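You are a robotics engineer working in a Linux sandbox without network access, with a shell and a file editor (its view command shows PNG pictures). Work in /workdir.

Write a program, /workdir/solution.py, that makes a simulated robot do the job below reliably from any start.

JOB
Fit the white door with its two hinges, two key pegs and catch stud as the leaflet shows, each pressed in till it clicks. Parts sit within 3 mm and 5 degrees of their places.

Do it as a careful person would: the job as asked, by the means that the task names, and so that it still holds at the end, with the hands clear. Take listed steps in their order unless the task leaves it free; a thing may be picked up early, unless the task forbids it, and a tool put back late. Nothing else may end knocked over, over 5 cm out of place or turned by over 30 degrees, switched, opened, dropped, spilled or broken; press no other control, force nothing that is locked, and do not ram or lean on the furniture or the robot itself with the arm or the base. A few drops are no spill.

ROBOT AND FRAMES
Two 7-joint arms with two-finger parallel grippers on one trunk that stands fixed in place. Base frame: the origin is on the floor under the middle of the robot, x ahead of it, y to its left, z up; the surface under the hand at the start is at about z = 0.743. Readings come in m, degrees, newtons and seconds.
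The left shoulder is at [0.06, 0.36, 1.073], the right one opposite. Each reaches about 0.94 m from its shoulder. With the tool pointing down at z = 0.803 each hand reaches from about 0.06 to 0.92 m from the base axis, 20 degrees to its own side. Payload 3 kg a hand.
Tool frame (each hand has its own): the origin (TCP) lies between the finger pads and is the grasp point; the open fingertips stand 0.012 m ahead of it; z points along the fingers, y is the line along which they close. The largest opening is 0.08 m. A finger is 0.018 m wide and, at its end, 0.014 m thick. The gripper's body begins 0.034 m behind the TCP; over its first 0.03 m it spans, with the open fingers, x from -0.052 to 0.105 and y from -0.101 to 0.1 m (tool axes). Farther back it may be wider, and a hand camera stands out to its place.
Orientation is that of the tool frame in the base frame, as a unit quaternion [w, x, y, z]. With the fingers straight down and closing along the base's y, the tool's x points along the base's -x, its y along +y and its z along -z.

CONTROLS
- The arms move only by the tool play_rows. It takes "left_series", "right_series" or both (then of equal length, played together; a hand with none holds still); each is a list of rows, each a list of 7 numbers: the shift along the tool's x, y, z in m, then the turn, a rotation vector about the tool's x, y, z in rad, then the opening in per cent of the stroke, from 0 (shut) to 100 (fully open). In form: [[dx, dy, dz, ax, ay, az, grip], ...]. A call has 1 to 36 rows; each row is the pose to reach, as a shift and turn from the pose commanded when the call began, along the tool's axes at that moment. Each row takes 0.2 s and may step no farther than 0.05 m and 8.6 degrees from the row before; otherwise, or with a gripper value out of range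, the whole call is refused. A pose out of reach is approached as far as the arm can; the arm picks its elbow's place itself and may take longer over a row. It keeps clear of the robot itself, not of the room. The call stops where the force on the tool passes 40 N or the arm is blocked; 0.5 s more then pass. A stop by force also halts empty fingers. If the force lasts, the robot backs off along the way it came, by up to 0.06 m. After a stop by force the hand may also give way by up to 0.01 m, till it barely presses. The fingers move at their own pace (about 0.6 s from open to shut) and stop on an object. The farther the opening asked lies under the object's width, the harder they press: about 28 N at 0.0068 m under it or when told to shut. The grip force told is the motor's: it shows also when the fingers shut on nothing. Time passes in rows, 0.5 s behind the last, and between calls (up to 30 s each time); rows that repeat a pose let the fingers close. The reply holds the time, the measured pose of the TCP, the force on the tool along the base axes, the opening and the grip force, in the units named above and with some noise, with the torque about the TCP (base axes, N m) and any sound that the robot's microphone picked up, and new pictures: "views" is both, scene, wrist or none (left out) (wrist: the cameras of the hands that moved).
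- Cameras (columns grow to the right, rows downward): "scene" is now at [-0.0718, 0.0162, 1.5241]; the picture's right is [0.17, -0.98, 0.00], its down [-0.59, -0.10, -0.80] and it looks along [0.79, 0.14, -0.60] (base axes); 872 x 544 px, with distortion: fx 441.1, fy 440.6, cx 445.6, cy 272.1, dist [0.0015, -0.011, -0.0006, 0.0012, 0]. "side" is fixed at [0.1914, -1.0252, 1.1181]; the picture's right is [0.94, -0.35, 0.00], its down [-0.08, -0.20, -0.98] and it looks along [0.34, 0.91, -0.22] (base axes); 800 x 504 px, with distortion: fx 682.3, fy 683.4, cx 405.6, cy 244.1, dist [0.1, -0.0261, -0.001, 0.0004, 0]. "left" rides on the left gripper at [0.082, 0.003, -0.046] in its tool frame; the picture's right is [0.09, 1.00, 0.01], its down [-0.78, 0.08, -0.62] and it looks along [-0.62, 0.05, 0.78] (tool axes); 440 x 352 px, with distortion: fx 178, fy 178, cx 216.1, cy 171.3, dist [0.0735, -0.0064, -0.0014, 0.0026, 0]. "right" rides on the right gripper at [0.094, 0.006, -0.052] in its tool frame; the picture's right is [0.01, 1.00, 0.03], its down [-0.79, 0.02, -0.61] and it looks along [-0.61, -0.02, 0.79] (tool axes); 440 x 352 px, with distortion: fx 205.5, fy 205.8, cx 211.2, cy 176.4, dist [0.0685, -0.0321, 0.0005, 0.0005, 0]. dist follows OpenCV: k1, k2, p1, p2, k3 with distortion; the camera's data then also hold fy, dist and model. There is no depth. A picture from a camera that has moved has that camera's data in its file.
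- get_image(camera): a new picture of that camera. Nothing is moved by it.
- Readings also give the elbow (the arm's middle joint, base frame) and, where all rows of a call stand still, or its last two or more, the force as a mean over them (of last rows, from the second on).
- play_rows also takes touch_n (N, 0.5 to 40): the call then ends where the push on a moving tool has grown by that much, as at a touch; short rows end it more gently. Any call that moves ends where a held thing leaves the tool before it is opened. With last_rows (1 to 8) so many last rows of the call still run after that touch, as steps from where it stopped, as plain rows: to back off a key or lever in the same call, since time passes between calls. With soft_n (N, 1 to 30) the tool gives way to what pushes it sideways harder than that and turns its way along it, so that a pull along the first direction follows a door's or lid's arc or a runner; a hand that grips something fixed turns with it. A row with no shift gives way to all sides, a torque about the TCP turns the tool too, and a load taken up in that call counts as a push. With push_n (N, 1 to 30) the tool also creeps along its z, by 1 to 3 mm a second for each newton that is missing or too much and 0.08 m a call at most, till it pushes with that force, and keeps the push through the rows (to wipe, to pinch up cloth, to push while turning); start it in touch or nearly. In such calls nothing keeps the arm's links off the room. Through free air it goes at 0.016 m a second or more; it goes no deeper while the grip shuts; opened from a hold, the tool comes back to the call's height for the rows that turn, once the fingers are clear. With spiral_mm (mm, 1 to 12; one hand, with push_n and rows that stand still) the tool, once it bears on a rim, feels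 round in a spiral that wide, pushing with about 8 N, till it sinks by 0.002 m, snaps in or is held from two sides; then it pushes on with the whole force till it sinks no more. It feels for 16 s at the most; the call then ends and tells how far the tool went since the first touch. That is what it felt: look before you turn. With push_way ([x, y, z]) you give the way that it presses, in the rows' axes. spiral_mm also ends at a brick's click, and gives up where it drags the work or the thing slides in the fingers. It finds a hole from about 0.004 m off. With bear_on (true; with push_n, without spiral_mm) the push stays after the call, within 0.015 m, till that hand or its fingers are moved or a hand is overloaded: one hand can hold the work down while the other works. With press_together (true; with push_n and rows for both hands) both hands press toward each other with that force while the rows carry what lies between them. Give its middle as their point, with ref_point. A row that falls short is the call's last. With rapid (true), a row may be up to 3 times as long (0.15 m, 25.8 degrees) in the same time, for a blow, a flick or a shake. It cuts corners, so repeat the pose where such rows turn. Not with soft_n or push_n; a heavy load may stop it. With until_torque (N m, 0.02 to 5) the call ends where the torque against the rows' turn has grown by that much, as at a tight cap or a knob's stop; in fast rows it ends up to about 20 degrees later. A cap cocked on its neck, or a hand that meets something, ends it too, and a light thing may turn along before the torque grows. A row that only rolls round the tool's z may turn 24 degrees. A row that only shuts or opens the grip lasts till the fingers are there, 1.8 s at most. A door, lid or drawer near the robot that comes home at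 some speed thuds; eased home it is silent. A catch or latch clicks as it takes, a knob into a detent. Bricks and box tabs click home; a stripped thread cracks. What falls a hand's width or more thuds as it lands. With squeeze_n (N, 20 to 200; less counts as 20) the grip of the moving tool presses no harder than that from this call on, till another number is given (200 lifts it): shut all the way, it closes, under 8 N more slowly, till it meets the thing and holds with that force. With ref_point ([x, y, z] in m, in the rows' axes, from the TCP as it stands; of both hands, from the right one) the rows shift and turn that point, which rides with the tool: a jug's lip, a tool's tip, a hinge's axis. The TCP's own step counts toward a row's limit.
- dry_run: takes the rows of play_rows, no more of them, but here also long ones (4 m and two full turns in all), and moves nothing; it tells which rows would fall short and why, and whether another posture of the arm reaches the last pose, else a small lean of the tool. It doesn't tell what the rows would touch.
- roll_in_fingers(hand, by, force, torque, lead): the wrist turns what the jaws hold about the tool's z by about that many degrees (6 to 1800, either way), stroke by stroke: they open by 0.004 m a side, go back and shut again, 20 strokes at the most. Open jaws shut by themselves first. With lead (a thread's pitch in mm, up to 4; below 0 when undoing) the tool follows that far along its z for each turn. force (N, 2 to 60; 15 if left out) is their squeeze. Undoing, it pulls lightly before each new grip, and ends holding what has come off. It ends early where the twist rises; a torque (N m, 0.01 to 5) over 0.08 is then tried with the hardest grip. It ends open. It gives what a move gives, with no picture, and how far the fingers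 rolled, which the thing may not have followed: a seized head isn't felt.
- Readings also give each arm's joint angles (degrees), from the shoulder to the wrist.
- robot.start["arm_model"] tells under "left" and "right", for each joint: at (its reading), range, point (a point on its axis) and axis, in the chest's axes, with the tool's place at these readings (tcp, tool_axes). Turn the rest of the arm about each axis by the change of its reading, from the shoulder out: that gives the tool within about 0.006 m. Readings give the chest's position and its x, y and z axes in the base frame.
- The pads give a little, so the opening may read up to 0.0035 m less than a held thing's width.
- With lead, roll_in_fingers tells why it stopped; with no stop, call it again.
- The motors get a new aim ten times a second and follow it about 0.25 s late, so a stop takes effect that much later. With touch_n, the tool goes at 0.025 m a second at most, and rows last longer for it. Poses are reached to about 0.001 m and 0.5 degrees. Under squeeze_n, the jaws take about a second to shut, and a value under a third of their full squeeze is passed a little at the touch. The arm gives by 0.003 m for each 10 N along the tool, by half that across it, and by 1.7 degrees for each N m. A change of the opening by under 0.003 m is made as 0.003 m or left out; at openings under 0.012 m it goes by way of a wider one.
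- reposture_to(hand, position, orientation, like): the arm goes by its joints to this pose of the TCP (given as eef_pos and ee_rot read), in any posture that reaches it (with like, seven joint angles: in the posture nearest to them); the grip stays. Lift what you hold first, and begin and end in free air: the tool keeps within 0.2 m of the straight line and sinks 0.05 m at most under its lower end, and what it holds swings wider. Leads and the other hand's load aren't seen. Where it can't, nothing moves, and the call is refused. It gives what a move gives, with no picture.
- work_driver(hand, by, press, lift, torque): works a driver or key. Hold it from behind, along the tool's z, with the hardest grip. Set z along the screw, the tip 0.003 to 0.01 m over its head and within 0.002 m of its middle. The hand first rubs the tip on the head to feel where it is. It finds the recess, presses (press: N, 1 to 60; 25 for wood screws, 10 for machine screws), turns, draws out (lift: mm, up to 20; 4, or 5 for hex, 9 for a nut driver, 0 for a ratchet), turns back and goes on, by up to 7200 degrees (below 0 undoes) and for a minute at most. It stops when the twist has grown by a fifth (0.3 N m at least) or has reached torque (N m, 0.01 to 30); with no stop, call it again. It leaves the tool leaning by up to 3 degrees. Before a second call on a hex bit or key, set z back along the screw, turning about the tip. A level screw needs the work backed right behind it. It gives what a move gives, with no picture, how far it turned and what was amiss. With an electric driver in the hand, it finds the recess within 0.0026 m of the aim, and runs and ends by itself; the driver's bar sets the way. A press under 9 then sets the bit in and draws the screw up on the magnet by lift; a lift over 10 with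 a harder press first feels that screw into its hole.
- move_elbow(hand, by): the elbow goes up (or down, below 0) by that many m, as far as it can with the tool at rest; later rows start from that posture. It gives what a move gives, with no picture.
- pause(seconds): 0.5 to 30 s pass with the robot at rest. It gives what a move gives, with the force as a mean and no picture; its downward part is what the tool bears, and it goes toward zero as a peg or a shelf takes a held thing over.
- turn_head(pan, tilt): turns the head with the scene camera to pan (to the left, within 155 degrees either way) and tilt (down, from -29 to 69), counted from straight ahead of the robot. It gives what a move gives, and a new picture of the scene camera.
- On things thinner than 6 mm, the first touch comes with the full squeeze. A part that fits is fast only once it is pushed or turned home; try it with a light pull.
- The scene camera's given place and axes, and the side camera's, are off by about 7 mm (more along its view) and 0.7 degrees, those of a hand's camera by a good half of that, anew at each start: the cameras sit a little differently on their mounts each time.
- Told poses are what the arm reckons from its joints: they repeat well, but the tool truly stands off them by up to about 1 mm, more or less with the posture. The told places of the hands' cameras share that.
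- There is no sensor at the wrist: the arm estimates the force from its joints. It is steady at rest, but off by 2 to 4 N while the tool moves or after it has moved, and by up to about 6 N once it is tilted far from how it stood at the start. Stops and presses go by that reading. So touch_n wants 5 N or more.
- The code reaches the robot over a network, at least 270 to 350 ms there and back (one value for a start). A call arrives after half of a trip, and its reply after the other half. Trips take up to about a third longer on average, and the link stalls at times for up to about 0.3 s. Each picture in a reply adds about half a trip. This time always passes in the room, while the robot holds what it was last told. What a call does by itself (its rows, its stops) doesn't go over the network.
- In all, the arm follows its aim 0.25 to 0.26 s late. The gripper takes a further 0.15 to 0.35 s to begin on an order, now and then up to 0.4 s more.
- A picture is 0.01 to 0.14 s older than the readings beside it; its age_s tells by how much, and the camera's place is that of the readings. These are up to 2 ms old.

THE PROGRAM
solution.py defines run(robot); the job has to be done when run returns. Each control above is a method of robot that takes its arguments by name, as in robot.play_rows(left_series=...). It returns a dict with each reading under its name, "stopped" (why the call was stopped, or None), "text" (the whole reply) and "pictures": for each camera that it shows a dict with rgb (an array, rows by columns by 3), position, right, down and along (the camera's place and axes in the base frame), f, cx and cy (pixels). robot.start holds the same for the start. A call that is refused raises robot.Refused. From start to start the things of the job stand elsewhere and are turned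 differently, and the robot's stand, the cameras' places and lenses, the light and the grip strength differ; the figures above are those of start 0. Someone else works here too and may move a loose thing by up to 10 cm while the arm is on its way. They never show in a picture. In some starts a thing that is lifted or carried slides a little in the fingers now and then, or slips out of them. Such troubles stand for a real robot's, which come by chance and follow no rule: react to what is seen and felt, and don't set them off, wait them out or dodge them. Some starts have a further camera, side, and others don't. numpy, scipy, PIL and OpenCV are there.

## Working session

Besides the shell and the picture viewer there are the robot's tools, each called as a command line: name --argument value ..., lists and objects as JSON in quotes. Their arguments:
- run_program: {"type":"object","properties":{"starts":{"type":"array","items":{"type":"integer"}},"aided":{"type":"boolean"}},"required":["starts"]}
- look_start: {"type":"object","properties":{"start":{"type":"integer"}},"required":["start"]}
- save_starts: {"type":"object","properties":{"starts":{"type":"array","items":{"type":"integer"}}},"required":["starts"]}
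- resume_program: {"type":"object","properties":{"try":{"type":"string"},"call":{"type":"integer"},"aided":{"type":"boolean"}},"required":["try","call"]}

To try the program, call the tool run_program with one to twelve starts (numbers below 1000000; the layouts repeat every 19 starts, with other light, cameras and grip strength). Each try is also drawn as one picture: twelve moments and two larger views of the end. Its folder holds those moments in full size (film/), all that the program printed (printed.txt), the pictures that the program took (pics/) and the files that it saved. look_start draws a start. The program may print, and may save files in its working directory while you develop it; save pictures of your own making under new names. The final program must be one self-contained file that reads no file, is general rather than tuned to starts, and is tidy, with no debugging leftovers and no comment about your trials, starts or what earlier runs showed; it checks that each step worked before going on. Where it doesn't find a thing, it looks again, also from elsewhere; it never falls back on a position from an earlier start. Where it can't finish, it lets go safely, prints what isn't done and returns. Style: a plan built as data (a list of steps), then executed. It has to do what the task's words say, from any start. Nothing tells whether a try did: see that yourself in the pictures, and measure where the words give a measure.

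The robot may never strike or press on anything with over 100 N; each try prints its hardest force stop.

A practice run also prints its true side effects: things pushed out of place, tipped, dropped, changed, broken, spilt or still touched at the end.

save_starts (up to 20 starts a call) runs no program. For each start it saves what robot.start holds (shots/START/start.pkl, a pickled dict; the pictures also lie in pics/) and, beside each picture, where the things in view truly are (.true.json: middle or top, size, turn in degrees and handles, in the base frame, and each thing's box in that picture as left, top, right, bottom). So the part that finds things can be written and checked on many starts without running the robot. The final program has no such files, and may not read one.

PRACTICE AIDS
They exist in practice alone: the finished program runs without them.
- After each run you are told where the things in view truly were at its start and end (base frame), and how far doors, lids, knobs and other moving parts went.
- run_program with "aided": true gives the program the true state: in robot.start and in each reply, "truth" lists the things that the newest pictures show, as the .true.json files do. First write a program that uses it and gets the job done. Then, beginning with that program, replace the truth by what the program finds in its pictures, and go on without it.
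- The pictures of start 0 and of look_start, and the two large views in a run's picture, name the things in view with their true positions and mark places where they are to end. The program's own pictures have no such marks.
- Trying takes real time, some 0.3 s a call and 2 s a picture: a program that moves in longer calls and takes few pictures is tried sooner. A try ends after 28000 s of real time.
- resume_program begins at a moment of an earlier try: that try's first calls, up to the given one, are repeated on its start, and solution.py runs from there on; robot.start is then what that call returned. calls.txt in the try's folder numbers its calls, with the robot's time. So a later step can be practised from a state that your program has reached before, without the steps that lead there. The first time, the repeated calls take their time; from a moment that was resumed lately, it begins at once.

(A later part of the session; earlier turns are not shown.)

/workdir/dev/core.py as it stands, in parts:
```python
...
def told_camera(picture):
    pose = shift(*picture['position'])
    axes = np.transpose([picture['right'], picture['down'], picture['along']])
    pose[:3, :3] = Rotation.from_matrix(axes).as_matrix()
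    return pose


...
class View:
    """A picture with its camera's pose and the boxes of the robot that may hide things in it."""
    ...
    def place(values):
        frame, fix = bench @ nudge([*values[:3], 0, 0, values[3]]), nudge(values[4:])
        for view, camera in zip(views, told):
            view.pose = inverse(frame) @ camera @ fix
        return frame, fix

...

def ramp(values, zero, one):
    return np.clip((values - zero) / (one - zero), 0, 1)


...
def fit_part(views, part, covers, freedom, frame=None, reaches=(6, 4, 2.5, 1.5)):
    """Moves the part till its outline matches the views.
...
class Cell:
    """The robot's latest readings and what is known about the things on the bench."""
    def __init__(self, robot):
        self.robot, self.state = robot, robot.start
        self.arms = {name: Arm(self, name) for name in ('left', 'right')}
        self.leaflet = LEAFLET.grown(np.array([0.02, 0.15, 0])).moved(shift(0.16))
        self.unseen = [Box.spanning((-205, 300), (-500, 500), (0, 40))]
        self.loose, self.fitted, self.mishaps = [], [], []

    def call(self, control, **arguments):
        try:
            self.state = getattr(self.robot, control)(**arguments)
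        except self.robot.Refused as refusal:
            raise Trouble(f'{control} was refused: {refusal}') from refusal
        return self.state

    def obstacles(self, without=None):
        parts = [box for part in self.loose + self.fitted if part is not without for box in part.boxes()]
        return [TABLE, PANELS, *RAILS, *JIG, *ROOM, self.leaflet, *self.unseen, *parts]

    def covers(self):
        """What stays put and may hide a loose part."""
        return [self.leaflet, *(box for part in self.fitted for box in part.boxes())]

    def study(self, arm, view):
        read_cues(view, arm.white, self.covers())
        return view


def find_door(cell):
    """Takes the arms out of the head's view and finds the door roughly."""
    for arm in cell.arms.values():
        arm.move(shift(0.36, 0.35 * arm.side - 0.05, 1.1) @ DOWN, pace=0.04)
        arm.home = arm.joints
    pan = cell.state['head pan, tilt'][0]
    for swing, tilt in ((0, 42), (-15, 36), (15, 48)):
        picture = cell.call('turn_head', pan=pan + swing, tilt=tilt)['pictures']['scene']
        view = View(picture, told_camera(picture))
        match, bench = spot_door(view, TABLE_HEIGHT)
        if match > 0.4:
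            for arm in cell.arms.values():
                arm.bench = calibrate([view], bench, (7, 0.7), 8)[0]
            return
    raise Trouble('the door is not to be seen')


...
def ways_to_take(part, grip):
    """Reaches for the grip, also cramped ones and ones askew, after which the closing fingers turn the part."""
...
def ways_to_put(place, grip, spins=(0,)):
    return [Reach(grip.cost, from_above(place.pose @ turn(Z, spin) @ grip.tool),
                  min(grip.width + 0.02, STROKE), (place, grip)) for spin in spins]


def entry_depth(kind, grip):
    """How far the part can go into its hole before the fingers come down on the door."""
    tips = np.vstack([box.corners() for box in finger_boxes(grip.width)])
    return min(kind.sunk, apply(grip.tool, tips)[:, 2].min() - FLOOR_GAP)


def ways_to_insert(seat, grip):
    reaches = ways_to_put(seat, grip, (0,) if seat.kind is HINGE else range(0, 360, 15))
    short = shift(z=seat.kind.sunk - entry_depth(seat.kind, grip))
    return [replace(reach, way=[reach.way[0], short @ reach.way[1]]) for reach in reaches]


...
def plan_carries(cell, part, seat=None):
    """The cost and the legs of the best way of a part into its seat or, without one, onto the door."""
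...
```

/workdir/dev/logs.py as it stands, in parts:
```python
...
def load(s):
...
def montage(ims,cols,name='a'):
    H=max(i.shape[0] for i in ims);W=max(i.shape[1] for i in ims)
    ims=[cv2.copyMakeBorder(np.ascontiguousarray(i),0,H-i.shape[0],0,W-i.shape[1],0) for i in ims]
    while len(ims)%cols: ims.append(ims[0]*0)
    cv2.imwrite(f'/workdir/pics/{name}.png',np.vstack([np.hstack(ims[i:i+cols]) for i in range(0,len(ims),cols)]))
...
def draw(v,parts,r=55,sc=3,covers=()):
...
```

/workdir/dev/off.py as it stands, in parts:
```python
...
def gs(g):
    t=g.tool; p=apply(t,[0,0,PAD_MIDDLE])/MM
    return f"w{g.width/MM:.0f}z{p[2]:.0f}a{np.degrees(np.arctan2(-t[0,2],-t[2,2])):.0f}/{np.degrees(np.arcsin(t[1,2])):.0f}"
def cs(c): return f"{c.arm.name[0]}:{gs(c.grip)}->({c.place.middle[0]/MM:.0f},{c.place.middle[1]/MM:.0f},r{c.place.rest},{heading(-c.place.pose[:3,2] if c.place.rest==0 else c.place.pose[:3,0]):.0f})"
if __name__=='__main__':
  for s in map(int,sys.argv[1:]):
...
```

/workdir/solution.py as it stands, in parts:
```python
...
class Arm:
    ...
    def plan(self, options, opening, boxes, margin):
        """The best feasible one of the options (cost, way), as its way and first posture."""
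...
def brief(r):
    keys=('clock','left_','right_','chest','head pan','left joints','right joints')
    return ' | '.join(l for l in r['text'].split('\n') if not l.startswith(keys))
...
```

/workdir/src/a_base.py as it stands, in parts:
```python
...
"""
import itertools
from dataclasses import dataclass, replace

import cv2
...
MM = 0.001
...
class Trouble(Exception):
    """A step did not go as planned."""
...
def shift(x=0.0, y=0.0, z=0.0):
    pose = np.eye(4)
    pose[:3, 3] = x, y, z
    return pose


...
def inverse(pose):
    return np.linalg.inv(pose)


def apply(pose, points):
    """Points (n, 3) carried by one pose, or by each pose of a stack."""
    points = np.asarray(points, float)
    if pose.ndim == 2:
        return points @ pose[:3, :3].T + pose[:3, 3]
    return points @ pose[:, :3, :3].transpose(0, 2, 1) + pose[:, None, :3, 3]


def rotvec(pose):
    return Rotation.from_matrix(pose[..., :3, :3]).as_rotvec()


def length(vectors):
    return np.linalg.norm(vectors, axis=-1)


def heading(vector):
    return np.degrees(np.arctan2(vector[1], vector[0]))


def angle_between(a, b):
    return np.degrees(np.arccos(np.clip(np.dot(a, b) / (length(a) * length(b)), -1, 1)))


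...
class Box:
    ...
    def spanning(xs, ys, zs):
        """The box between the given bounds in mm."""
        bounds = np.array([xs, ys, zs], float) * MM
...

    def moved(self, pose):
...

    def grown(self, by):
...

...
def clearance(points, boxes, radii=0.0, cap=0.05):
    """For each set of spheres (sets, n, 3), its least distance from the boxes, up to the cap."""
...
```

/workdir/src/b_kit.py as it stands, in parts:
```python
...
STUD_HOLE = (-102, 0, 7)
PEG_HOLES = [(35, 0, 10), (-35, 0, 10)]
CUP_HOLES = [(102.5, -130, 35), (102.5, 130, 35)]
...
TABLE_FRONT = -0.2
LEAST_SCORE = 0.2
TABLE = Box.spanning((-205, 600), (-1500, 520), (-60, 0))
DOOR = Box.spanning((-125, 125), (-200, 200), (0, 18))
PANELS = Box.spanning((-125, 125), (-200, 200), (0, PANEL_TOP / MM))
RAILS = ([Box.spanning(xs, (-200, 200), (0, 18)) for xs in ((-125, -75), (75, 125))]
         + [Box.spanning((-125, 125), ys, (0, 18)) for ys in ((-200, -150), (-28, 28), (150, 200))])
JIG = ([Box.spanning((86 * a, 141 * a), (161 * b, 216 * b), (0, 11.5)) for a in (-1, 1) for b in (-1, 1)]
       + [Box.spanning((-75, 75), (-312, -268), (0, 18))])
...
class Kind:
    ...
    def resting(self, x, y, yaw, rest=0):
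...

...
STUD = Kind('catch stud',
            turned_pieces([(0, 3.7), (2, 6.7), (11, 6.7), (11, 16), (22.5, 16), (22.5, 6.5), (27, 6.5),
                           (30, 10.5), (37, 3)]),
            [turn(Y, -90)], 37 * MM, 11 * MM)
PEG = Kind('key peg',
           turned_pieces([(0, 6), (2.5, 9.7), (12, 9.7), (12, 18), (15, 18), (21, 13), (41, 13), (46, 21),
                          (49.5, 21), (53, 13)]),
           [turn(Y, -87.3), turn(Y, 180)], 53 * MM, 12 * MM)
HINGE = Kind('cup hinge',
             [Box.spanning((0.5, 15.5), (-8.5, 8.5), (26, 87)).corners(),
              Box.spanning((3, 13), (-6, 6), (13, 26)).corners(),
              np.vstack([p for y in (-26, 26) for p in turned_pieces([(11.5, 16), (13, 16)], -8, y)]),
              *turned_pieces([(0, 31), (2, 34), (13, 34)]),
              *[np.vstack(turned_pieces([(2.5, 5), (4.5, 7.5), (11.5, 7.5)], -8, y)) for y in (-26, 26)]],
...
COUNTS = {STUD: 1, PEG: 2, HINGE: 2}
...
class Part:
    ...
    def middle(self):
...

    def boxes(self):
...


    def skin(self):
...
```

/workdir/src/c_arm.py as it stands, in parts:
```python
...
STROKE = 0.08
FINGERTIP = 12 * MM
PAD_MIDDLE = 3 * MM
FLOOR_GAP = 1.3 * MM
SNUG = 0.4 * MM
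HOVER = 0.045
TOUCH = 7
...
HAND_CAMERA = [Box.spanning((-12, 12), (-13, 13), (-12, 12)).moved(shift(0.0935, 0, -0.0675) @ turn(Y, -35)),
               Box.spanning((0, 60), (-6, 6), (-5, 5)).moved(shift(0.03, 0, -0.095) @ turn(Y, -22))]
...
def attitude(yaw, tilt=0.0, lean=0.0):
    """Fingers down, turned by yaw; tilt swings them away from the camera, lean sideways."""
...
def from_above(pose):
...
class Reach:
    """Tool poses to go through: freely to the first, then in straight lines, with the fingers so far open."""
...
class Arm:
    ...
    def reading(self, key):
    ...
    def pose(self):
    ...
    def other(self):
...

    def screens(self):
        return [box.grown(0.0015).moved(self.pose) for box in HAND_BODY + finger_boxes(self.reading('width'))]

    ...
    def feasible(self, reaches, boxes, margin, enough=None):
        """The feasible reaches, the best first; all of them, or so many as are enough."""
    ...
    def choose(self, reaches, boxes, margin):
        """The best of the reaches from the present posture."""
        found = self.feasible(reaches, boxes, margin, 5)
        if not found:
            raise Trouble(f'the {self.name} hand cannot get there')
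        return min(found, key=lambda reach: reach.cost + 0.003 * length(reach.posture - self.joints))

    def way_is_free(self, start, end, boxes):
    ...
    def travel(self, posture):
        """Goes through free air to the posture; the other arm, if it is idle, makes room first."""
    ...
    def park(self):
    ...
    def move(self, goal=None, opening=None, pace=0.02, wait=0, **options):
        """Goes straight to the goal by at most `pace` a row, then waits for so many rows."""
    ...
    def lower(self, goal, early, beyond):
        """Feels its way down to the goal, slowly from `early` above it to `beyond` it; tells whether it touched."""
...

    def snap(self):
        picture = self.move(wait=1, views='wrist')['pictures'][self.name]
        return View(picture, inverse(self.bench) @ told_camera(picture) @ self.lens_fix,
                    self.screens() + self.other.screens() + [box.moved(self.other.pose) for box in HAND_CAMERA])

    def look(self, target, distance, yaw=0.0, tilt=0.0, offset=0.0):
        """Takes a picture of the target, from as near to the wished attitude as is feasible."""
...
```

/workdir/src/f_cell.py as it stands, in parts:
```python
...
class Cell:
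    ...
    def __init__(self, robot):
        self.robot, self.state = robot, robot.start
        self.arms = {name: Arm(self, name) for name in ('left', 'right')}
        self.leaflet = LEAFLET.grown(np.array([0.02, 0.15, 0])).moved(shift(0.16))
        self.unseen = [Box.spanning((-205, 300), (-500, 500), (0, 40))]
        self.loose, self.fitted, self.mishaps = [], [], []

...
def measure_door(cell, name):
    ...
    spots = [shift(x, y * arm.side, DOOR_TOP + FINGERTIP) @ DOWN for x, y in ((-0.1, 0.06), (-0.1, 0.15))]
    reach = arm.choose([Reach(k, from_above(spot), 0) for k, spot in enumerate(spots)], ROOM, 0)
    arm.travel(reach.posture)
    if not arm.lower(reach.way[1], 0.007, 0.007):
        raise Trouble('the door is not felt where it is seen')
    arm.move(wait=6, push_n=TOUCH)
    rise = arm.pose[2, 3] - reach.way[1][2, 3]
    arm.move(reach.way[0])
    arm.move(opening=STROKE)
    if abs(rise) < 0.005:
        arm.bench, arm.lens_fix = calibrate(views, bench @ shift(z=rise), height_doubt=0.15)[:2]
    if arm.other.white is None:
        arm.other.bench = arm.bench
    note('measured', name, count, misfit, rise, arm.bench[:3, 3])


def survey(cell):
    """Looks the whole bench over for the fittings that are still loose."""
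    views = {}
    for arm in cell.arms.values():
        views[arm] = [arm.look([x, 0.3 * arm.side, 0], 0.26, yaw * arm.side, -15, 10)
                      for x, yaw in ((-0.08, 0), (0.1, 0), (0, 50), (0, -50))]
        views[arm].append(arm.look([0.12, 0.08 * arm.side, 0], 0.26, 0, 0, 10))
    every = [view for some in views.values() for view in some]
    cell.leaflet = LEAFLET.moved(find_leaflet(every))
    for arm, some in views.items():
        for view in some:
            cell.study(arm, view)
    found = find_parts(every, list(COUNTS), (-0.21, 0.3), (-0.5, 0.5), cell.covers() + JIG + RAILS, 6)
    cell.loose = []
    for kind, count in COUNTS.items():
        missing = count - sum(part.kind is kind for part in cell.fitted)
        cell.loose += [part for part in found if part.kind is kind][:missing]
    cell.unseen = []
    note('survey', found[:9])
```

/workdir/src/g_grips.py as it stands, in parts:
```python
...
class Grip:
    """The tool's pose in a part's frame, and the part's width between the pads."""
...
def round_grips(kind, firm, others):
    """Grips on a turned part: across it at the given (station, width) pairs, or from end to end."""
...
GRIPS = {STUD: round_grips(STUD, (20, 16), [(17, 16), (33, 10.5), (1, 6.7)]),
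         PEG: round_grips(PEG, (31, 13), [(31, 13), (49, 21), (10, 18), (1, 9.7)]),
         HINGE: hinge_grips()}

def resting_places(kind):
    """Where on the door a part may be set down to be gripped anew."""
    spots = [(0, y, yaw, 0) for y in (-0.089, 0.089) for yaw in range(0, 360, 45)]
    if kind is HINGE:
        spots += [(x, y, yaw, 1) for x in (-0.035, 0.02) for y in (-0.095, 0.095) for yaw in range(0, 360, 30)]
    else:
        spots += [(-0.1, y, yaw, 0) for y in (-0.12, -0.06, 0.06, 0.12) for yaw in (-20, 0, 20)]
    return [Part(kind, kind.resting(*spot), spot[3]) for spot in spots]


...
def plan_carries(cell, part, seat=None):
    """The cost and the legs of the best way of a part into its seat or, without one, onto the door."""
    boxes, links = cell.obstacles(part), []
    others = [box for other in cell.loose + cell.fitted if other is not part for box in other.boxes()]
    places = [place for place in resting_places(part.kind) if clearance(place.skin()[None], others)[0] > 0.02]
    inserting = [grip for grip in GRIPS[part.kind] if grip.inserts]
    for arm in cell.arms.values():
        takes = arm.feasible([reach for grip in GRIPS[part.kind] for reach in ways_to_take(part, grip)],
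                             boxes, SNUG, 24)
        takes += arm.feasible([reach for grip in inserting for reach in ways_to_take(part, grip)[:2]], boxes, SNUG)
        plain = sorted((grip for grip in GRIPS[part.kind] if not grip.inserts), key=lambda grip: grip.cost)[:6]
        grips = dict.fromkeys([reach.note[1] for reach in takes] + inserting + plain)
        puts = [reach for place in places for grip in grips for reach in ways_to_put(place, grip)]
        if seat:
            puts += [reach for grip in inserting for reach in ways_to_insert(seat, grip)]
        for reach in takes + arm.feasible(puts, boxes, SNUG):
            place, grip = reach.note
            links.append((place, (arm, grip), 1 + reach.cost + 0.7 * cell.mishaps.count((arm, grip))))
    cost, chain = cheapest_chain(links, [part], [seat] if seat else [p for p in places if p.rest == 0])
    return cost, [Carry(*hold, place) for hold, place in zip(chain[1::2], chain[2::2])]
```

```bash
cd /workdir && cat > src/h_skills.py <<'EOF'


# ---------------------------------------------------------------- handling a part

def take(cell, arm, grip, part):
    """Goes over the part, follows it if it lies a little differently, grips it and lifts it."""
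    arm.move(opening=grip.width + 0.028)
    for _ in range(4):
        reach = arm.choose(ways_to_take(part, grip), cell.obstacles(part), SNUG)
        arm.travel(reach.posture)
        seen = fit_part([cell.study(arm, arm.snap())], part, cell.covers() + JIG + RAILS, ON_FLOOR)
        note('hover', arm, part, seen)
        if seen.score < SEEN:
            raise Trouble(f'the {part.kind.name} is not where it was')
        tool = inverse(part.pose) @ reach.way[1]
        moved, part.pose = strayed(part, seen), seen.pose
        if moved < 0.002:
            break
    else:
        raise Trouble(f'the {part.kind.name} does not keep still')
    above, goal = from_above(part.pose @ tool)
    arm.move(above, reach.opening, wait=3)
    if arm.lower(goal, 0.004, 0):
        if arm.pose[2, 3] > goal[2, 3] + 0.0025:
            raise Trouble(f'the fingers met something beside the {part.kind.name}')
        arm.move(shift(z=FLOOR_GAP) @ arm.pose)
    arm.move(opening=0, wait=2)
    note('shut', arm, grip.width)
    if not max(grip.width - 0.0055, 0.003) < arm.reading('width') < grip.width + 0.002:
        arm.move(opening=reach.opening, wait=2)
        raise Trouble(f'the {part.kind.name} is not squarely between the fingers')
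    cell.loose.remove(part)
    arm.load = Part(part.kind, inverse(grip.tool))
    arm.move(above, pace=0.008)
    check_load(cell, arm)


def check_load(cell, arm):
    """Looks at how the part sits in the fingers."""
    view = cell.study(arm, arm.snap())
    if arm.reading('width') < 0.003:
        raise Trouble(f'the {arm.load.kind.name} has slipped out')
    held = Part(arm.load.kind, arm.pose @ arm.load.pose)
    seen = fit_part([view], held, [], (4, 1, 4, 1, 10, 1), arm.pose)
    note('held', arm, held, seen, view)


def set_down(cell, arm, grip, place):
    """Sets the held part down and lets go of it, slowly, so that it neither rolls nor topples."""
    reach = arm.choose(ways_to_put(place, grip), cell.obstacles(), SNUG)
    arm.travel(reach.posture)
    check_load(cell, arm)
    above, goal = from_above(place.pose @ inverse(arm.load.pose))
    arm.lower(goal, 0.004, 0.004)
    note('down', arm, goal)
    arm.move(opening=arm.reading('width') + 0.004, wait=4)
    arm.load = None
    cell.loose.append(place)
    arm.move(opening=reach.opening, wait=2)
    arm.move(above, pace=0.008)


def push_down(cell, arm, forces, **options):
    """Pushes straight down, harder and harder, till a click is heard."""
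    for force in forces:
        if not cell.clicked:
            arm.move(wait=10, push_n=force, push_way=(-arm.pose[2, :3]).tolist(), **options)
            note('push', arm, force)


def insert(cell, arm, grip, seat):
    """Brings the held part into its hole, pushes it as far as the fingers can go, and lets go."""
    kind = seat.kind
    reach = arm.choose(ways_to_insert(seat, grip), cell.obstacles(), SNUG)
    arm.travel(reach.posture)
    check_load(cell, arm)
    goal = reach.way[1] @ inverse(arm.load.pose @ grip.tool)
    entry = entry_depth(kind, grip)

    def depth():
        return entry + goal[2, 3] - arm.pose[2, 3]

    cell.clicked = False
    arm.move(shift(z=entry + 0.012) @ goal, pace=0.006, touch_n=TOUCH)
    arm.lower(goal, entry + 0.003, 0)
    note('entered', arm, goal, depth())
    if depth() < 0.005:
        push_down(cell, arm, [12], spiral_mm=5)
    if depth() < 0.005:
        raise Trouble(f'the {kind.name} does not go into its hole')
    if entry >= kind.sunk:
        push_down(cell, arm, [18, 25, 30])
    note('inserted', arm, goal, depth())
    offset = arm.pose[:2, 3] - goal[:2, 3]
    arm.move(opening=reach.opening, wait=3)
    arm.load = None
    arm.move(shift(z=HOVER) @ arm.pose, pace=0.008)
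    return offset


def press_home(cell, seat):
    """Presses on the top of a part that stands in its hole, with a fingertip, till it clicks."""
    top = apply(seat.pose, [8 * MM * (seat.kind is HINGE), 0, seat.kind.tall])
    reaches = [Reach(abs(tilt) / 10, from_above(shift(*top) @ attitude(yaw, tilt) @ shift(0, -0.005, -FINGERTIP)), 0)
               for yaw in range(0, 360, 30) for tilt in (0, 12, 24, 36)]
    arm, reach = cell.best_arm(reaches, seat)
    arm.move(opening=0)
    arm.travel(reach.posture)
    touched = arm.lower(reach.way[1], 0.012, 0.004)
    note('top', arm, reach.way[1])
    if touched:
        push_down(cell, arm, [12, 18, 25, 30])
    note('top', arm, reach.way[1])
    arm.move(reach.way[0], pace=0.008)


def let_go(cell):
    """Sets down what the hands hold, and takes them up from the work."""
    for arm in cell.arms.values():
        pass


def fit(cell, kind, hole):
    """Fits one part of that kind into the hole."""
    seat = Part(kind, kind.seat(hole))
    plans = [(*plan_carries(cell, part, seat), part) for part in cell.loose if part.kind is kind]
    _, carries, part = min(plans, key=lambda plan: plan[0])
    note('plan', carries)
    if not carries:
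        raise Trouble('no way')
    for carry in carries:
        take(cell, carry.arm, carry.grip, part)
        part = carry.place
        (insert if part is seat else set_down)(cell, carry.arm, carry.grip, part)
    cell.fitted.append(seat)
    if not cell.clicked:
        press_home(cell, seat)
    note('RESULT', kind.name, cell.clicked)
EOF
cat > src/i_main.py <<'EOF'


# ---------------------------------------------------------------- the plan

PLAN = [
    ('find the door', find_door),
    ('measure the door with the right hand', measure_door, 'right'),
    ('measure the door with the left hand', measure_door, 'left'),
    ('find the fittings', survey),
    ('fit the catch stud', fit, STUD, STUD_HOLE),
    ('fit the far key peg', fit, PEG, PEG_HOLES[0]),
    ('fit the near key peg', fit, PEG, PEG_HOLES[1]),
    ('fit the right hinge', fit, HINGE, CUP_HOLES[0]),
    ('fit the left hinge', fit, HINGE, CUP_HOLES[1]),
]


def run(robot):
    cell = Cell(robot)
    for title, action, *arguments in PLAN:
        try:
            action(cell, *arguments)
        except Trouble as trouble:
            print(f'Not done: {title} ({trouble}).')
            return
    for arm in cell.arms.values():
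        arm.park()
EOF
python - <<'EOF'
p='/workdir/src/f_cell.py'; s=open(p).read()
s=s.replace('''from refusal
        return self.state
''','''from refusal
        self.clicked |= bool(re.search(r'heard:.*(snap|click)', self.state['text']))
        return self.state
''')
s=s.replace("self.mishaps = [], [], []\n","self.mishaps = [], [], []\n        self.clicked = False\n")
s=s.replace('''    def study(self''','''    def best_arm(self, reaches, part):
        """The arm and the reach that are best for working on the part."""
        found = [(arm, reach) for arm in self.arms.values()
                 for reach in arm.feasible(reaches, self.obstacles(part), SNUG, 5)]
        if not found:
            raise Trouble(f'neither hand gets at the {part.kind.name}')
        return min(found, key=lambda pair: pair[0].effort(pair[1]))

    def study(self''')
open(p,'w').write(s)
p='/workdir/src/c_arm.py'; s=open(p).read()
s=s.replace('''key=lambda reach: reach.cost + 0.003 * length(reach.posture - self.joints))
''','''key=self.effort)

    def effort(self, reach):
        return reach.cost + 0.003 * length(reach.posture - self.joints)
''')
open(p,'w').write(s)
p='/workdir/src/a_base.py'; s=open(p).read()
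s=s.replace("import itertools\n","import itertools\nimport re\n")
open(p,'w').write(s)
p='/workdir/src/b_kit.py'; s=open(p).read()
s=s.replace("LEAST_SCORE = 0.2\n","")
s+='''

def strayed(part, other):
    """How far apart the ends of two placings of a part are."""
    ends = [[0, 0, 0], [0, 0, part.kind.tall]] + [[0, 0.03, 0]] * (part.kind is HINGE)
    return length(apply(part.pose, ends) - apply(other.pose, ends)).max()
'''
open(p,'w').write(s)
p='/workdir/src/e_find.py'; s=open(p).read()
s=s.replace("def ramp(","LEAST_SCORE = 0.2\nSEEN = 0.3\nON_FLOOR = (10, 10, 0, 0, 0, 25)\n\n\ndef ramp(",1)
open(p,'w').write(s)
EOF
cat > dev/dbg.py <<'EOF'


# ======== development only ========
import pickle, time
np.set_printoptions(suppress=True, precision=4, linewidth=200)
_LOG=[]; _CELL=[]; _N=[0]
def _brief(r):
    keys=('clock','left_','right_','chest','head pan','left joints','right joints','stops so far')
    t=' | '.join(l for l in r['text'].split('\n') if not l.startswith(keys))
    return t.replace('the force on the tool changed by as much as was asked','touch').split('; the commanded')[0]
def _truth(arm,part):
    t=[x for x in arm.cell.state.get('truth',[]) if x['name']==part.kind.name]
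    if not t: return ''
    x=min(t,key=lambda x:length(apply(inverse(arm.bench),x['centre'])-part.middle))
    return f"true{((apply(inverse(arm.bench@part.pose),x['centre'])-part.kind.middle)/MM).round(1)} dtilt {x['tilt']-angle_between(part.pose[:3,2],Z):.0f}"
def _gs(g):
    t=g.tool; p=apply(t,[0,0,PAD_MIDDLE])/MM
    return f"w{g.width/MM:.0f}z{p[2]:.0f}a{np.degrees(np.arctan2(-t[0,2],-t[2,2])):.0f}/{np.degrees(np.arcsin(t[1,2])):.0f}"
def _s(x):
    if isinstance(x,Part): return f"{x.kind.name[-4:].strip()}{x.rest}({x.middle[0]/MM:.0f},{x.middle[1]/MM:.0f},{heading(x.pose[:3,0] if abs(x.pose[2,2])>0.9 else -x.pose[:3,2]):.0f})"+(f"{x.score:.2f}" if x.score else '')
    if isinstance(x,Carry): return f"{x.arm.name[0]}:{_gs(x.grip)}->{_s(x.place)}"
    if isinstance(x,list): return ' '.join(_s(y) for y in x)
    if isinstance(x,(float,np.floating)): return f'{x:.4g}'
    return str(x)
def _rel(a,b):
    d=inverse(a.pose)@b.pose
    return f"d{((apply(d,a.kind.middle)-a.kind.middle)/MM).round(1)} r{np.degrees(rotvec(d)).round(1)}"
def note(tag,*a):
    head=f'{_N[0]:4d} {tag}'
    if tag in('hover','held'):
        arm,p,q=a[:3]; print(head,arm.name[0],_s(q),_rel(p,q),_truth(arm,p),'w',arm.reading('width'))
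        v=arm.cell._last; _LOG.append((f'{tag}{_N[0]}',v.picture,v.pose,[(b.pose,b.half) for b in v.screens],arm.white,p.kind.name,p.pose,q.pose,arm.pose,arm.bench,arm.cell.state.get('truth')))
    elif a and isinstance(a[0],Arm):
        arm=a[0]; rest=[((arm.pose[:3,3]-x[:3,3])/MM).round(1) if isinstance(x,np.ndarray) and x.shape==(4,4) else x for x in a[1:]]
        print(head,arm.name[0],*[_s(x) for x in rest],'F',arm.force.round(0),'w',arm.reading('width'),_brief(arm.cell.state))
    else: print(head,*[_s(x) for x in a])
_call,_study,_run=Cell.call,Cell.study,run
def _c(self,control,**k):
    _N[0]+=1; r=_call(self,control,**k); b=_brief(r)
    if ('heard' in b or r['stopped']) and not k.get('push_n') and not (k.get('touch_n') and b.endswith('touch') and 'heard' not in b): print(f'{_N[0]:4d} !!',control,b)
    return r
def _st(self,arm,view):
    self._last=view; return _study(self,arm,view)
Cell.call,Cell.study=_c,_st
def run(robot):
    t=time.process_time()
    try: _run(robot)
    finally:
        pickle.dump(_LOG,open('log.pkl','wb')); print('cpu',round(time.process_time()-t))
EOF
cat > dev/build.sh <<'EOF'
#!/bin/bash
cd /workdir
cat src/[a-i]_*.py dev/dbg.py > dev/core.py
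# the printed text goes to a file, so that the run's reply stays short
(cat dev/core.py; cat <<'X'
import builtins as _b
_f=open('notes.txt','w')
def print(*a):
    _b.print(*a,file=_f,flush=True)
    if str(a[0]).startswith(('Not done','Done')): _b.print(*a)
X
) > solution.py
EOF
chmod +x dev/build.sh; dev/build.sh
```

```text
(no output)
```

run_program --starts '[3,17]' --aided true

```text
start 3: the program ran to its end; ended at 467 s after 206 calls; force stops 0; side effects: none; picture: runs/011_start3/film.png
truly, at the start (base frame, m): catch stud middle [0.807, -0.268, 0.744], turned -89.0 degrees; key peg middle [0.669, -0.297, 0.746], turned -107.0 degrees; key peg middle [0.577, -0.266, 0.746], turned 131.0 degrees; cup hinge middle [0.765, 0.354, 0.746], turned -36.0 degrees; cup hinge middle [0.883, 0.273, 0.746], turned -116.0 degrees; key cupboard door middle [0.723, 0.037, 0.745], turned -98.0 degrees
truly, at the end (base frame, m): catch stud middle [0.622, 0.051, 0.762], turned -142.0 degrees; key peg middle [0.758, 0.032, 0.769], turned 112.0 degrees; key peg middle [0.689, 0.042, 0.769], turned -173.0 degrees; cup hinge middle [0.736, 0.126, 0.758], turned 172.0 degrees; cup hinge middle [0.883, 0.273, 0.746], turned -116.0 degrees; key cupboard door middle [0.723, 0.037, 0.745], turned -98.0 degrees; fittings leaflet middle [1.014, -0.032, 0.869], turned -93.0 degrees
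Not done: fit the right hinge (the cup hinge is not where it was).

start 17: the program ran to its end; ended at 161 s after 67 calls; force stops 0; side effects: none; picture: runs/011_start17/film.png
truly, at the start (base frame, m): catch stud middle [0.713, -0.009, 0.741], turned -124.0 degrees; key peg middle [0.74, -0.124, 0.742], turned -44.0 degrees; key peg middle [0.594, -0.067, 0.742], turned 147.0 degrees; cup hinge middle [0.591, 0.485, 0.742], turned 101.0 degrees; cup hinge middle [0.715, 0.568, 0.742], turned -37.0 degrees; key cupboard door middle [0.692, 0.219, 0.742], turned -82.0 degrees
truly, at the end (base frame, m): catch stud middle [0.777, 0.008, 0.741], turned 76.0 degrees; key peg middle [0.74, -0.124, 0.742], turned -44.0 degrees; key peg middle [0.594, -0.067, 0.742], turned 147.0 degrees; cup hinge middle [0.591, 0.485, 0.742], turned 101.0 degrees; cup hinge middle [0.715, 0.568, 0.742], turned -37.0 degrees; key cupboard door middle [0.692, 0.219, 0.742], turned -82.0 degrees; fittings leaflet middle [0.969, 0.317, 0.865], turned -81.0 degrees
Not done: fit the catch stud (the catch stud is not where it was).
```

```bash
cd /workdir && cat runs/011_start3/notes.txt; cat runs/011_start17/notes.txt
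```

```text
  22 measured right 44 0.1273 0.001084 [0.7228 0.0371 0.7367]
  42 measured left 37 0.1302 -1.748e-05 [0.7232 0.0373 0.7365]
  63 survey stud0(125,-290,43)0.84 peg0(-7,-338,-18)0.77 peg0(-104,-319,59)0.70 inge0(126,255,-18)0.57 inge0(-2,320,62)0.54 peg1(-87,-311,-174)0.34 stud0(106,276,-11)0.32 stud0(223,190,177)0.27 stud0(277,193,-177)0.24
  63 plan r:w16z17a90/0->stud0(-100,-120,-20) r:w16z20a40/0->stud0(-102,0,0)
  66 hover r stud0(125,-290,42)0.79 d[0.  0.3 0.1] r[-0.6  0.  -0. ] true[-0.7 -0.5  0.6] dtilt 0 w 0.0437
  70 shut r 0.016 F [-0.  1.  2.] w 0.0146 
  72 held r stud0(125,-289,42)0.45 d[ 0.4  0.1 -0.7] r[-0.  -2.1 -0. ] true[ 0.8 -0.8  0.2] dtilt -1 w 0.0146
  74 held r stud0(-99,-120,-20)0.55 d[ 0.1  0.3 -0.6] r[ 0.1 -1.3 -0. ] true[ 0.3 -0.3 -0.6] dtilt -0 w 0.0146
  76 down r [ 0.4  0.2 -0.5] F [-0.  0.  1.] w 0.0146 stopped in row 8 (right hand): touch
  83 hover r stud0(-101,-122,-19)0.60 d[ 0.  -2.   0.4] r[ 0.9 -0.   0. ] true[-0.7 -1.8 -0.6] dtilt 0 w 0.0437
  85 hover r stud0(-101,-122,-19)0.59 d[ 0.   0.1 -0. ] r[-0.4 -0.  -0. ] true[-0.7  0.2 -1. ] dtilt 0 w 0.0437
  89 shut r 0.016 F [-1.  1.  1.] w 0.0146 
  91 held r stud0(-100,-123,-19)0.57 d[-0.1 -0.2 -0.9] r[-0.1  4.9  0. ] true[-1.1 -0.1 -1. ] dtilt -1 w 0.0146
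  96 held r stud0(-101,0,-180)0.43 d[-0.8 -0.3 -0.5] r[0.  6.3 0. ] true[-1.2 -0.2 -1.2] dtilt 1 w 0.0146
  99 entered r [ 0.1 -0.  -0.3] 0.006271 F [-1.  1.  0.] w 0.0146 
  99 inserted r [ 0.1 -0.  -0.3] 0.006271 F [-1.  1.  0.] w 0.0146 
 108 top r [0.1 0.8 1.4] F [-1.  0.  1.] w 0.0 stopped in row 16 (right hand): touch
 109 push r 12 F [-2. -0. 12.] w 0.0 
 110 push r 18 F [-5. -3. 18.] w 0.0 heard: snap
 110 top r [0.5 1.3 0. ] F [-5. -3. 18.] w 0.0 heard: snap
 111 RESULT catch stud True
 111 plan r:w10z1a90/0->peg0(-100,-120,-0) l:w13z31a30/0->peg0(35,0,0)
 114 hover r peg0(-7,-338,-18)0.82 d[ 0.   0.2 -0.3] r[ 0.1 -0.   0. ] true[ 0.1 -0.3  0.2] dtilt -0 w 0.0381
 118 shut r 0.0097 F [-1.  0.  0.] w 0.0087 
 120 held r peg0(-7,-339,-17)0.68 d[ 0.2 -0.5  0.3] r[ 1.  -0.3  0. ] true[ 0.3 -0.4  1.7] dtilt 0 w 0.0087
 122 held r peg0(-101,-121,1)0.68 d[ 0.2 -0.4  0.9] r[ 0.9  0.  -0. ] true[ 0.5 -1.   1.4] dtilt -0 w 0.0087
 124 down r [-0.1 -0.5 -1.2] F [-1.  1. -0.] w 0.0087 stopped in row 9 (right hand): touch
 131 hover l peg0(-100,-121,-0)0.72 d[ 0.  -1.3 -0. ] r[-0.3 -0.  -0. ] true[-0.2 -1.5  1.3] dtilt -0 w 0.0409
 135 shut l 0.013 F [-0. -0. -0.] w 0.0123 
 137 held l peg0(-102,-122,-0)0.50 d[-1.5 -0.2  1.7] r[-0.1 -4.4  0. ] true[-1.1 -0.2  3.1] dtilt 1 w 0.0123
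 139 held l peg0(38,-3,135)0.35 d[-3.9  0.1  0.8] r[ 0.2 -4.8 -0. ] true[ 0.4 -0.4  2. ] dtilt 1 w 0.0123
 142 entered l [ 0.3 -0.6  4. ] 0.007999 F [ 2. -3. -1.] w 0.0123 stopped in row 16 (left hand): touch
 143 push l 18 F [-6. -2. 17.] w 0.0123 heard: snap
 143 inserted l [ 0.4 -0.2 -1.9] 0.0139 F [-6. -2. 17.] w 0.0123 heard: snap
 145 RESULT key peg True
 145 plan r:w13z31a90/10->peg0(-100,-120,-0) l:w13z31a30/0->peg0(-35,0,0)
 149 hover r peg0(-103,-319,58)0.77 d[ 0.  -0.6 -0.6] r[-1.3  0.  -0.1] true[ 0.6 -0.9  0.4] dtilt -0 w 0.0406
 153 shut r 0.013 F [-1.  1.  1.] w 0.0115 
 155 held r peg0(-103,-319,58) d[-0. -0.  0.] r[ 0. -0. -0.] true[0.1 0.5 1.3] dtilt -0 w 0.0115
 157 held r peg0(-99,-120,-0) d[0. 0. 0.] r[-0.  0. -0.] true[0.7 0.8 1. ] dtilt -1 w 0.0115
 159 down r [-0.3 -0.1 -0.7] F [-0.  2.  1.] w 0.0115 stopped in row 9 (right hand): touch
 166 hover l peg0(-100,-120,-0)0.74 d[-0.  -0.   0.1] r[-0.3 -0.  -0. ] true[-0.2 -0.5  1.5] dtilt -0 w 0.0412
 170 shut l 0.013 F [-0.  1.  1.] w 0.0123 
 172 held l peg0(-102,-120,-1)0.50 d[-1.4 -0.3  1.6] r[-0.3 -4.7  0. ] true[-1.1  0.2  2.9] dtilt 1 w 0.0123
 175 held l peg0(-39,0,180)0.12 d[ 4.  -0.5  0.6] r[ 0.3 14.2  0. ] true[ 0.3 -0.1  2. ] dtilt 1 w 0.0123
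 178 entered l [ 0.5 -0.4  3.8] 0.008199 F [1. 0. 0.] w 0.0123 stopped in row 16 (left hand): touch
 179 push l 18 F [-5.  3. 18.] w 0.0123 heard: snap
 179 inserted l [ 0.4 -0.3 -2.2] 0.0142 F [-5.  3. 18.] w 0.0123 heard: snap
 181 RESULT key peg True
 181 plan l:w17z42a72/0->inge0(0,89,-90) l:w17z72a72/0->inge1(-35,-95,180) r:w17z64a-15/0->inge0(102,-130,0)
 189 hover l inge0(-1,320,63)0.54 d[ 0.1 -0.8  0.6] r[ 0.6  0.  -0.1] true[1.1 0.3 1.1] dtilt 1 w 0.0451
 193 shut l 0.017 F [ 1. -1. -0.] w 0.0179 
 195 held l inge0(-1,318,63)0.49 d[ 2.3 -0.7  0.4] r[0.3 0.1 0.3] true[0.  0.3 1.4] dtilt 1 w 0.0179
 198 held l inge0(-0,90,-90)0.37 d[-0.9 -0.   1.1] r[-0.1 -3.4 -0.2] true[ 0.2 -0.2  0.6] dtilt 1 w 0.0179
 200 down l [ 0.1 -0.3  1.7] F [-0. -1. -1.] w 0.0179 stopped in row 6 (left hand): touch
 206 hover l inge0(1,90,-89)0.26 d[0.1 1.5 0.6] r[ 1.3  0.  -0.3] true[1.3 0.4 0.4] dtilt 1 w 0.0451
Not done: fit the right hinge (the cup hinge is not where it was).
cpu 32
  22 measured right 44 0.153 5.936e-05 [0.6925 0.2185 0.7333]
  42 measured left 41 0.1785 0.0001377 [0.6927 0.2187 0.7329]
  63 survey stud0(-12,-229,-12)0.81 peg0(-138,-269,58)0.78 peg0(-1,-347,-132)0.72 inge0(72,343,45)0.58 inge0(-64,277,-177)0.57 stud0(218,275,14)0.33 inge0(298,-465,11)0.31 stud0(-90,290,-83)0.27 stud0(-62,291,-180)0.27
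  63 plan l:w16z17a90/0->stud0(-100,-120,-20) r:w16z20a40/0->stud0(-102,0,0)
  67 hover l stud0(-12,-230,-33)0.04 d[ 0.  -1.5 -0.1] r[-20.6  -0.   -0. ] true[  0.3  21.9 -62.2] dtilt 0 w 0.0437
Not done: fit the catch stud (the catch stud is not where it was).
cpu 16
```

```bash
cd /workdir/dev; cat > show.py <<'EOF'
from logs import *
import sys,re
K={k.name:k for k in COUNTS}
def entries(run):
    for f in sorted(glob.glob(f'/workdir/runs/{run}/log.pkl')):
        for tag,pic,pose,sc,white,kn,p,q,tool,bench,truth in pickle.load(open(f,'rb')):
            v=View(pic,pose,[Box(*b) for b in sc])
            yield dict(run=f.split('/')[-2],tag=tag,v=v,white=white,kind=K[kn],p=Part(K[kn],p),q=Part(K[kn],q),tool=tool,bench=bench,truth=truth)
if __name__=='__main__':
    ims=[]
    for e in entries(sys.argv[1]):
        if not re.search(sys.argv[2],e['tag']+' '+e['kind'].name): continue
        r=int(sys.argv[3]); im=draw(e['v'],[e['p'],e['q']],r,int(sys.argv[4])); cv2.putText(im,e['run'][9:]+' '+e['tag'],(5,15),0,0.5,(0,255,255)); ims.append(im)
    montage(ims[:24],min(len(ims),1900//ims[0].shape[1]))
EOF
python show.py 011_start3 'inge|held1[357][579]' 95 2
```

```text
(no output)
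```

View /workdir/pics/a.png

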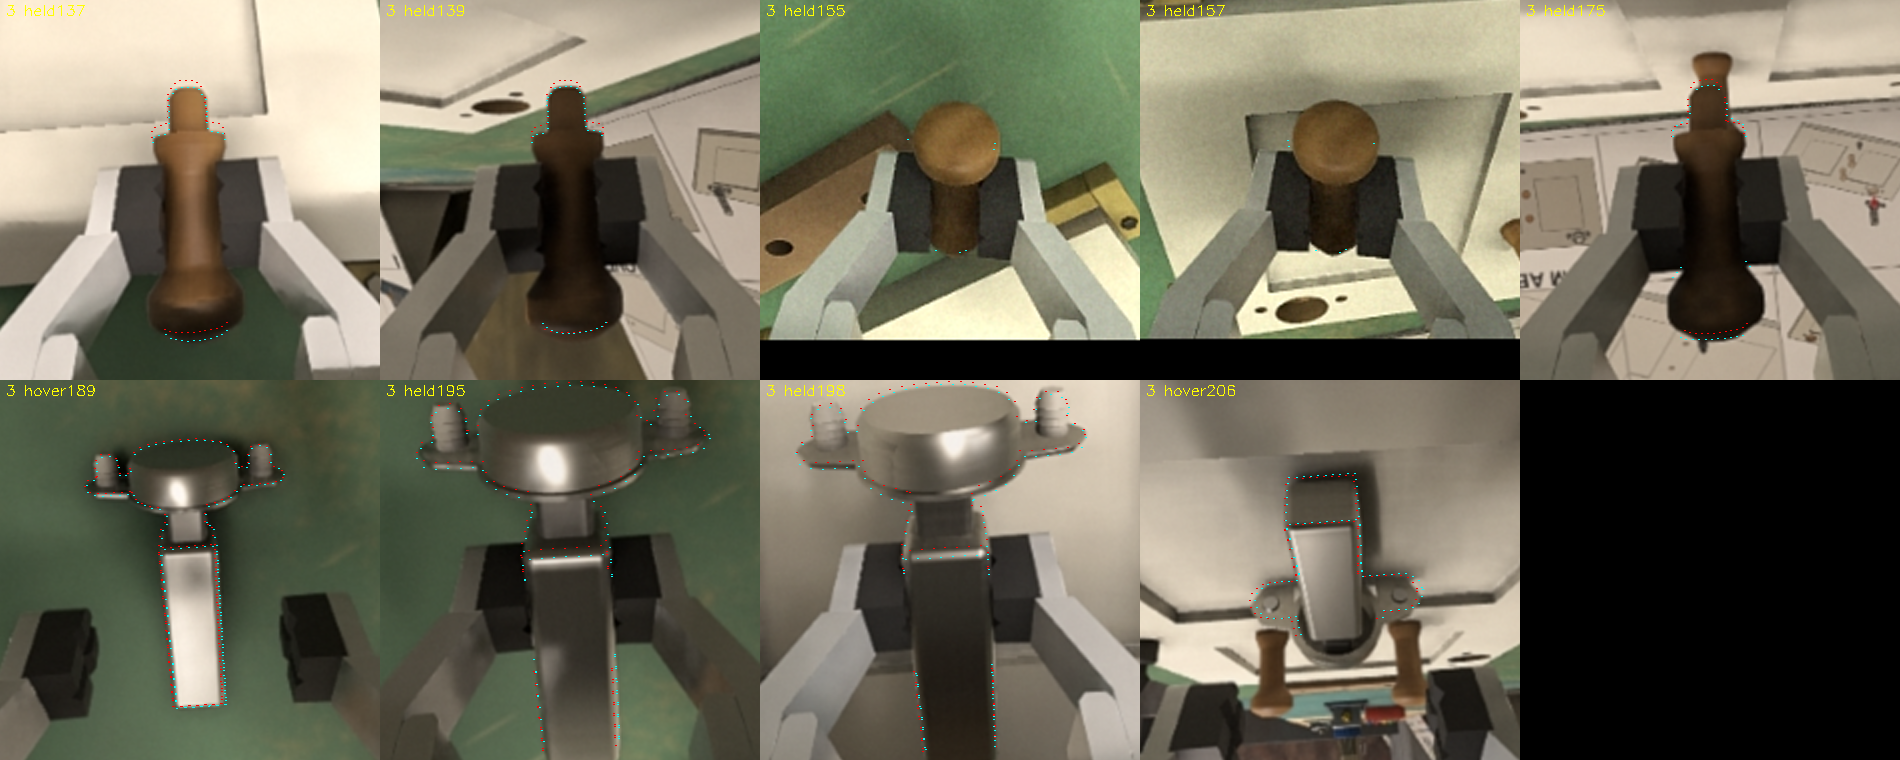

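```bash
cd /workdir && python - <<'EOF'
p='src/c_arm.py'; s=open(p).read()
s=s.replace('''    def screens(self):
        return [box.grown(0.0015).moved''','''    def screens(self, margin):
        return [box.grown(margin).moved''')
s=s.replace("def snap(self):","def snap(self, margin=0.0015):")
s=s.replace('''        return View(picture, inverse(self.bench) @ told_camera(picture) @ self.lens_fix,
                    self.screens() + self.other.screens() + [box.moved(self.other.pose) for box in HAND_CAMERA])
''','''        screens = self.screens(margin) + self.other.screens(0.005) + [box.moved(self.other.pose) for box in HAND_CAMERA]
        return View(picture, inverse(self.bench) @ told_camera(picture) @ self.lens_fix, screens)
''')
open(p,'w').write(s)
p='src/e_find.py'; s=open(p).read()
s=s.replace("SEEN = 0.3","SEEN = 0.18")
open(p,'w').write(s)
p='src/g_grips.py'; s=open(p).read()
s=s.replace("round_grips(PEG, (31, 13)","round_grips(PEG, (29.5, 13)")
open(p,'w').write(s)
p='src/f_cell.py'; s=open(p).read()
s=s.replace('''        views[arm] = [arm.look([x, 0.3 * arm.side, 0], 0.26, yaw * arm.side, -15, 10)
                      for x, yaw in ((-0.08, 0), (0.1, 0), (0, 50), (0, -50))]
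        views[arm].append(arm.look([0.12, 0.08 * arm.side, 0], 0.26, 0, 0, 10))
''','''        arm.move(opening=STROKE)
        views[arm] = [arm.look([x, y * arm.side, 0], 0.26, yaw * arm.side, tilt, 10) for x, y, yaw, tilt in sights]
''')
s=s.replace('''    views = {}
''','''    sights = [(-0.06, 0.06, 0, -15), (0.12, 0.08, 0, 0), (0, 0.3, -50, -15),
              (-0.08, 0.3, 0, -15), (0.1, 0.3, 0, -15), (0, 0.3, 50, -15)]
    views = {}
''')
s=s.replace("    cell.unseen = []\n","    cell.unseen = []\n    note('views', views, cell)\n")
s=s.replace("self.unseen = [Box.spanning((-205, 300), (-500, 500), (0, 40))]","self.unseen = [WORK_AREA]")
open(p,'w').write(s)
p='src/b_kit.py'; s=open(p).read()
s=s.replace("DOOR = Box","WORK_AREA = Box.spanning((-205, 300), (-500, 500), (0, 40))\nDOOR = Box",1)
open(p,'w').write(s)
p='src/h_skills.py'; s=open(p).read()
s=s.replace("view = cell.study(arm, arm.snap())","view = cell.study(arm, arm.snap(-0.0015))")
s=s.replace('''    for arm in cell.arms.values():
        pass
''','''    for arm in cell.arms.values():
        if arm.load and arm.reading('width') < 0.003:
            arm.load = None
        if arm.pose[2, 3] < 0.12:
            arm.move(shift(z=HOVER) @ arm.pose, pace=0.008)
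        if arm.load:
            grip = Grip(inverse(arm.load.pose), arm.reading('width'))
            reaches = [reach for place in free_places(cell, arm.load) for reach in ways_to_put(place, grip)]
            set_down(cell, arm, grip, arm.choose(reaches, cell.obstacles(), SNUG).note[0])
    cell.unseen = [WORK_AREA]
''')
s=s.replace('''    seat = Part(kind, kind.seat(hole))
''','''    seat = Part(kind, kind.seat(hole))
    if cell.unseen:
        survey(cell)
''')
s=s.replace("    _, carries, part = min(plans, key=lambda plan: plan[0])","    _, carries, part = min(plans, key=lambda plan: plan[0], default=(0, [], None))")
open(p,'w').write(s)
p='src/g_grips.py'; s=open(p).read()
s=s.replace('''    others = [box for other in cell.loose + cell.fitted if other is not part for box in other.boxes()]
    places = [place for place in resting_places(part.kind) if clearance(place.skin()[None], others)[0] > 0.02]
''','''    places = free_places(cell, part)
''')
s=s.replace('''def resting_places(kind):
    """Where on the door a part may be set down to be gripped anew."""
''','''def free_places(cell, part):
    """Where on the door the part may be set down to be gripped anew."""
    kind = part.kind
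''')
s=s.replace('''    return [Part(kind, kind.resting(*spot), spot[3]) for spot in spots]
''','''    others = [box for other in cell.loose + cell.fitted if other is not part for box in other.boxes()]
    places = [Part(kind, kind.resting(*spot), spot[3]) for spot in spots]
    return [place for place in places if clearance(place.skin()[None], others)[0] > 0.02]
''')
open(p,'w').write(s)
p='src/i_main.py'; s=open(p).read()
a=s.index("def run(")
s=s[:a]+'''def run(robot):
    cell = Cell(robot)
    for title, action, *arguments in PLAN:
        for _ in range(4):
            try:
                action(cell, *arguments)
                break
            except Trouble as trouble:
                print(f'{title}: {trouble}')
                let_go(cell)
        else:
            print(f'Not done: {title}.')
    for arm in cell.arms.values():
        arm.park()
'''
open(p,'w').write(s)
p='dev/dbg.py'; s=open(p).read()
s=s.replace("    if tag in('hover','held'):","""    if tag=='views':
        c=a[1]; arm=c.arms['left']
        _SV.append(dict(views=[(v.picture,v.pose,[(b.pose,b.half) for b in v.screens],k.white) for k,vs in a[0].items() for v in vs],fitted=[(p.kind.name,p.pose) for p in c.fitted],bench=arm.bench,truth=list({(t['name'],tuple(t['centre'])):t for tt in _TR[-12:] for t in tt}.values())))
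    elif tag in('hover','held'):""")
s=s.replace("_LOG=[];","_LOG=[]; _SV=[]; _TR=[];").replace("b=_brief(r)\n","b=_brief(r)\n    if k.get('views'): _TR.append(r.get('truth',[]))\n")
s=s.replace("pickle.dump(_LOG,open('log.pkl','wb'));","pickle.dump(_LOG,open('log.pkl','wb')); pickle.dump(_SV,open('sv.pkl','wb'));")
open(p,'w').write(s)
EOF
dev/build.sh; df -h /workdir | tail -1; du -sh runs
```

```text
/dev/vda        252G  2.3G   79G   3% /
641M	runs
```

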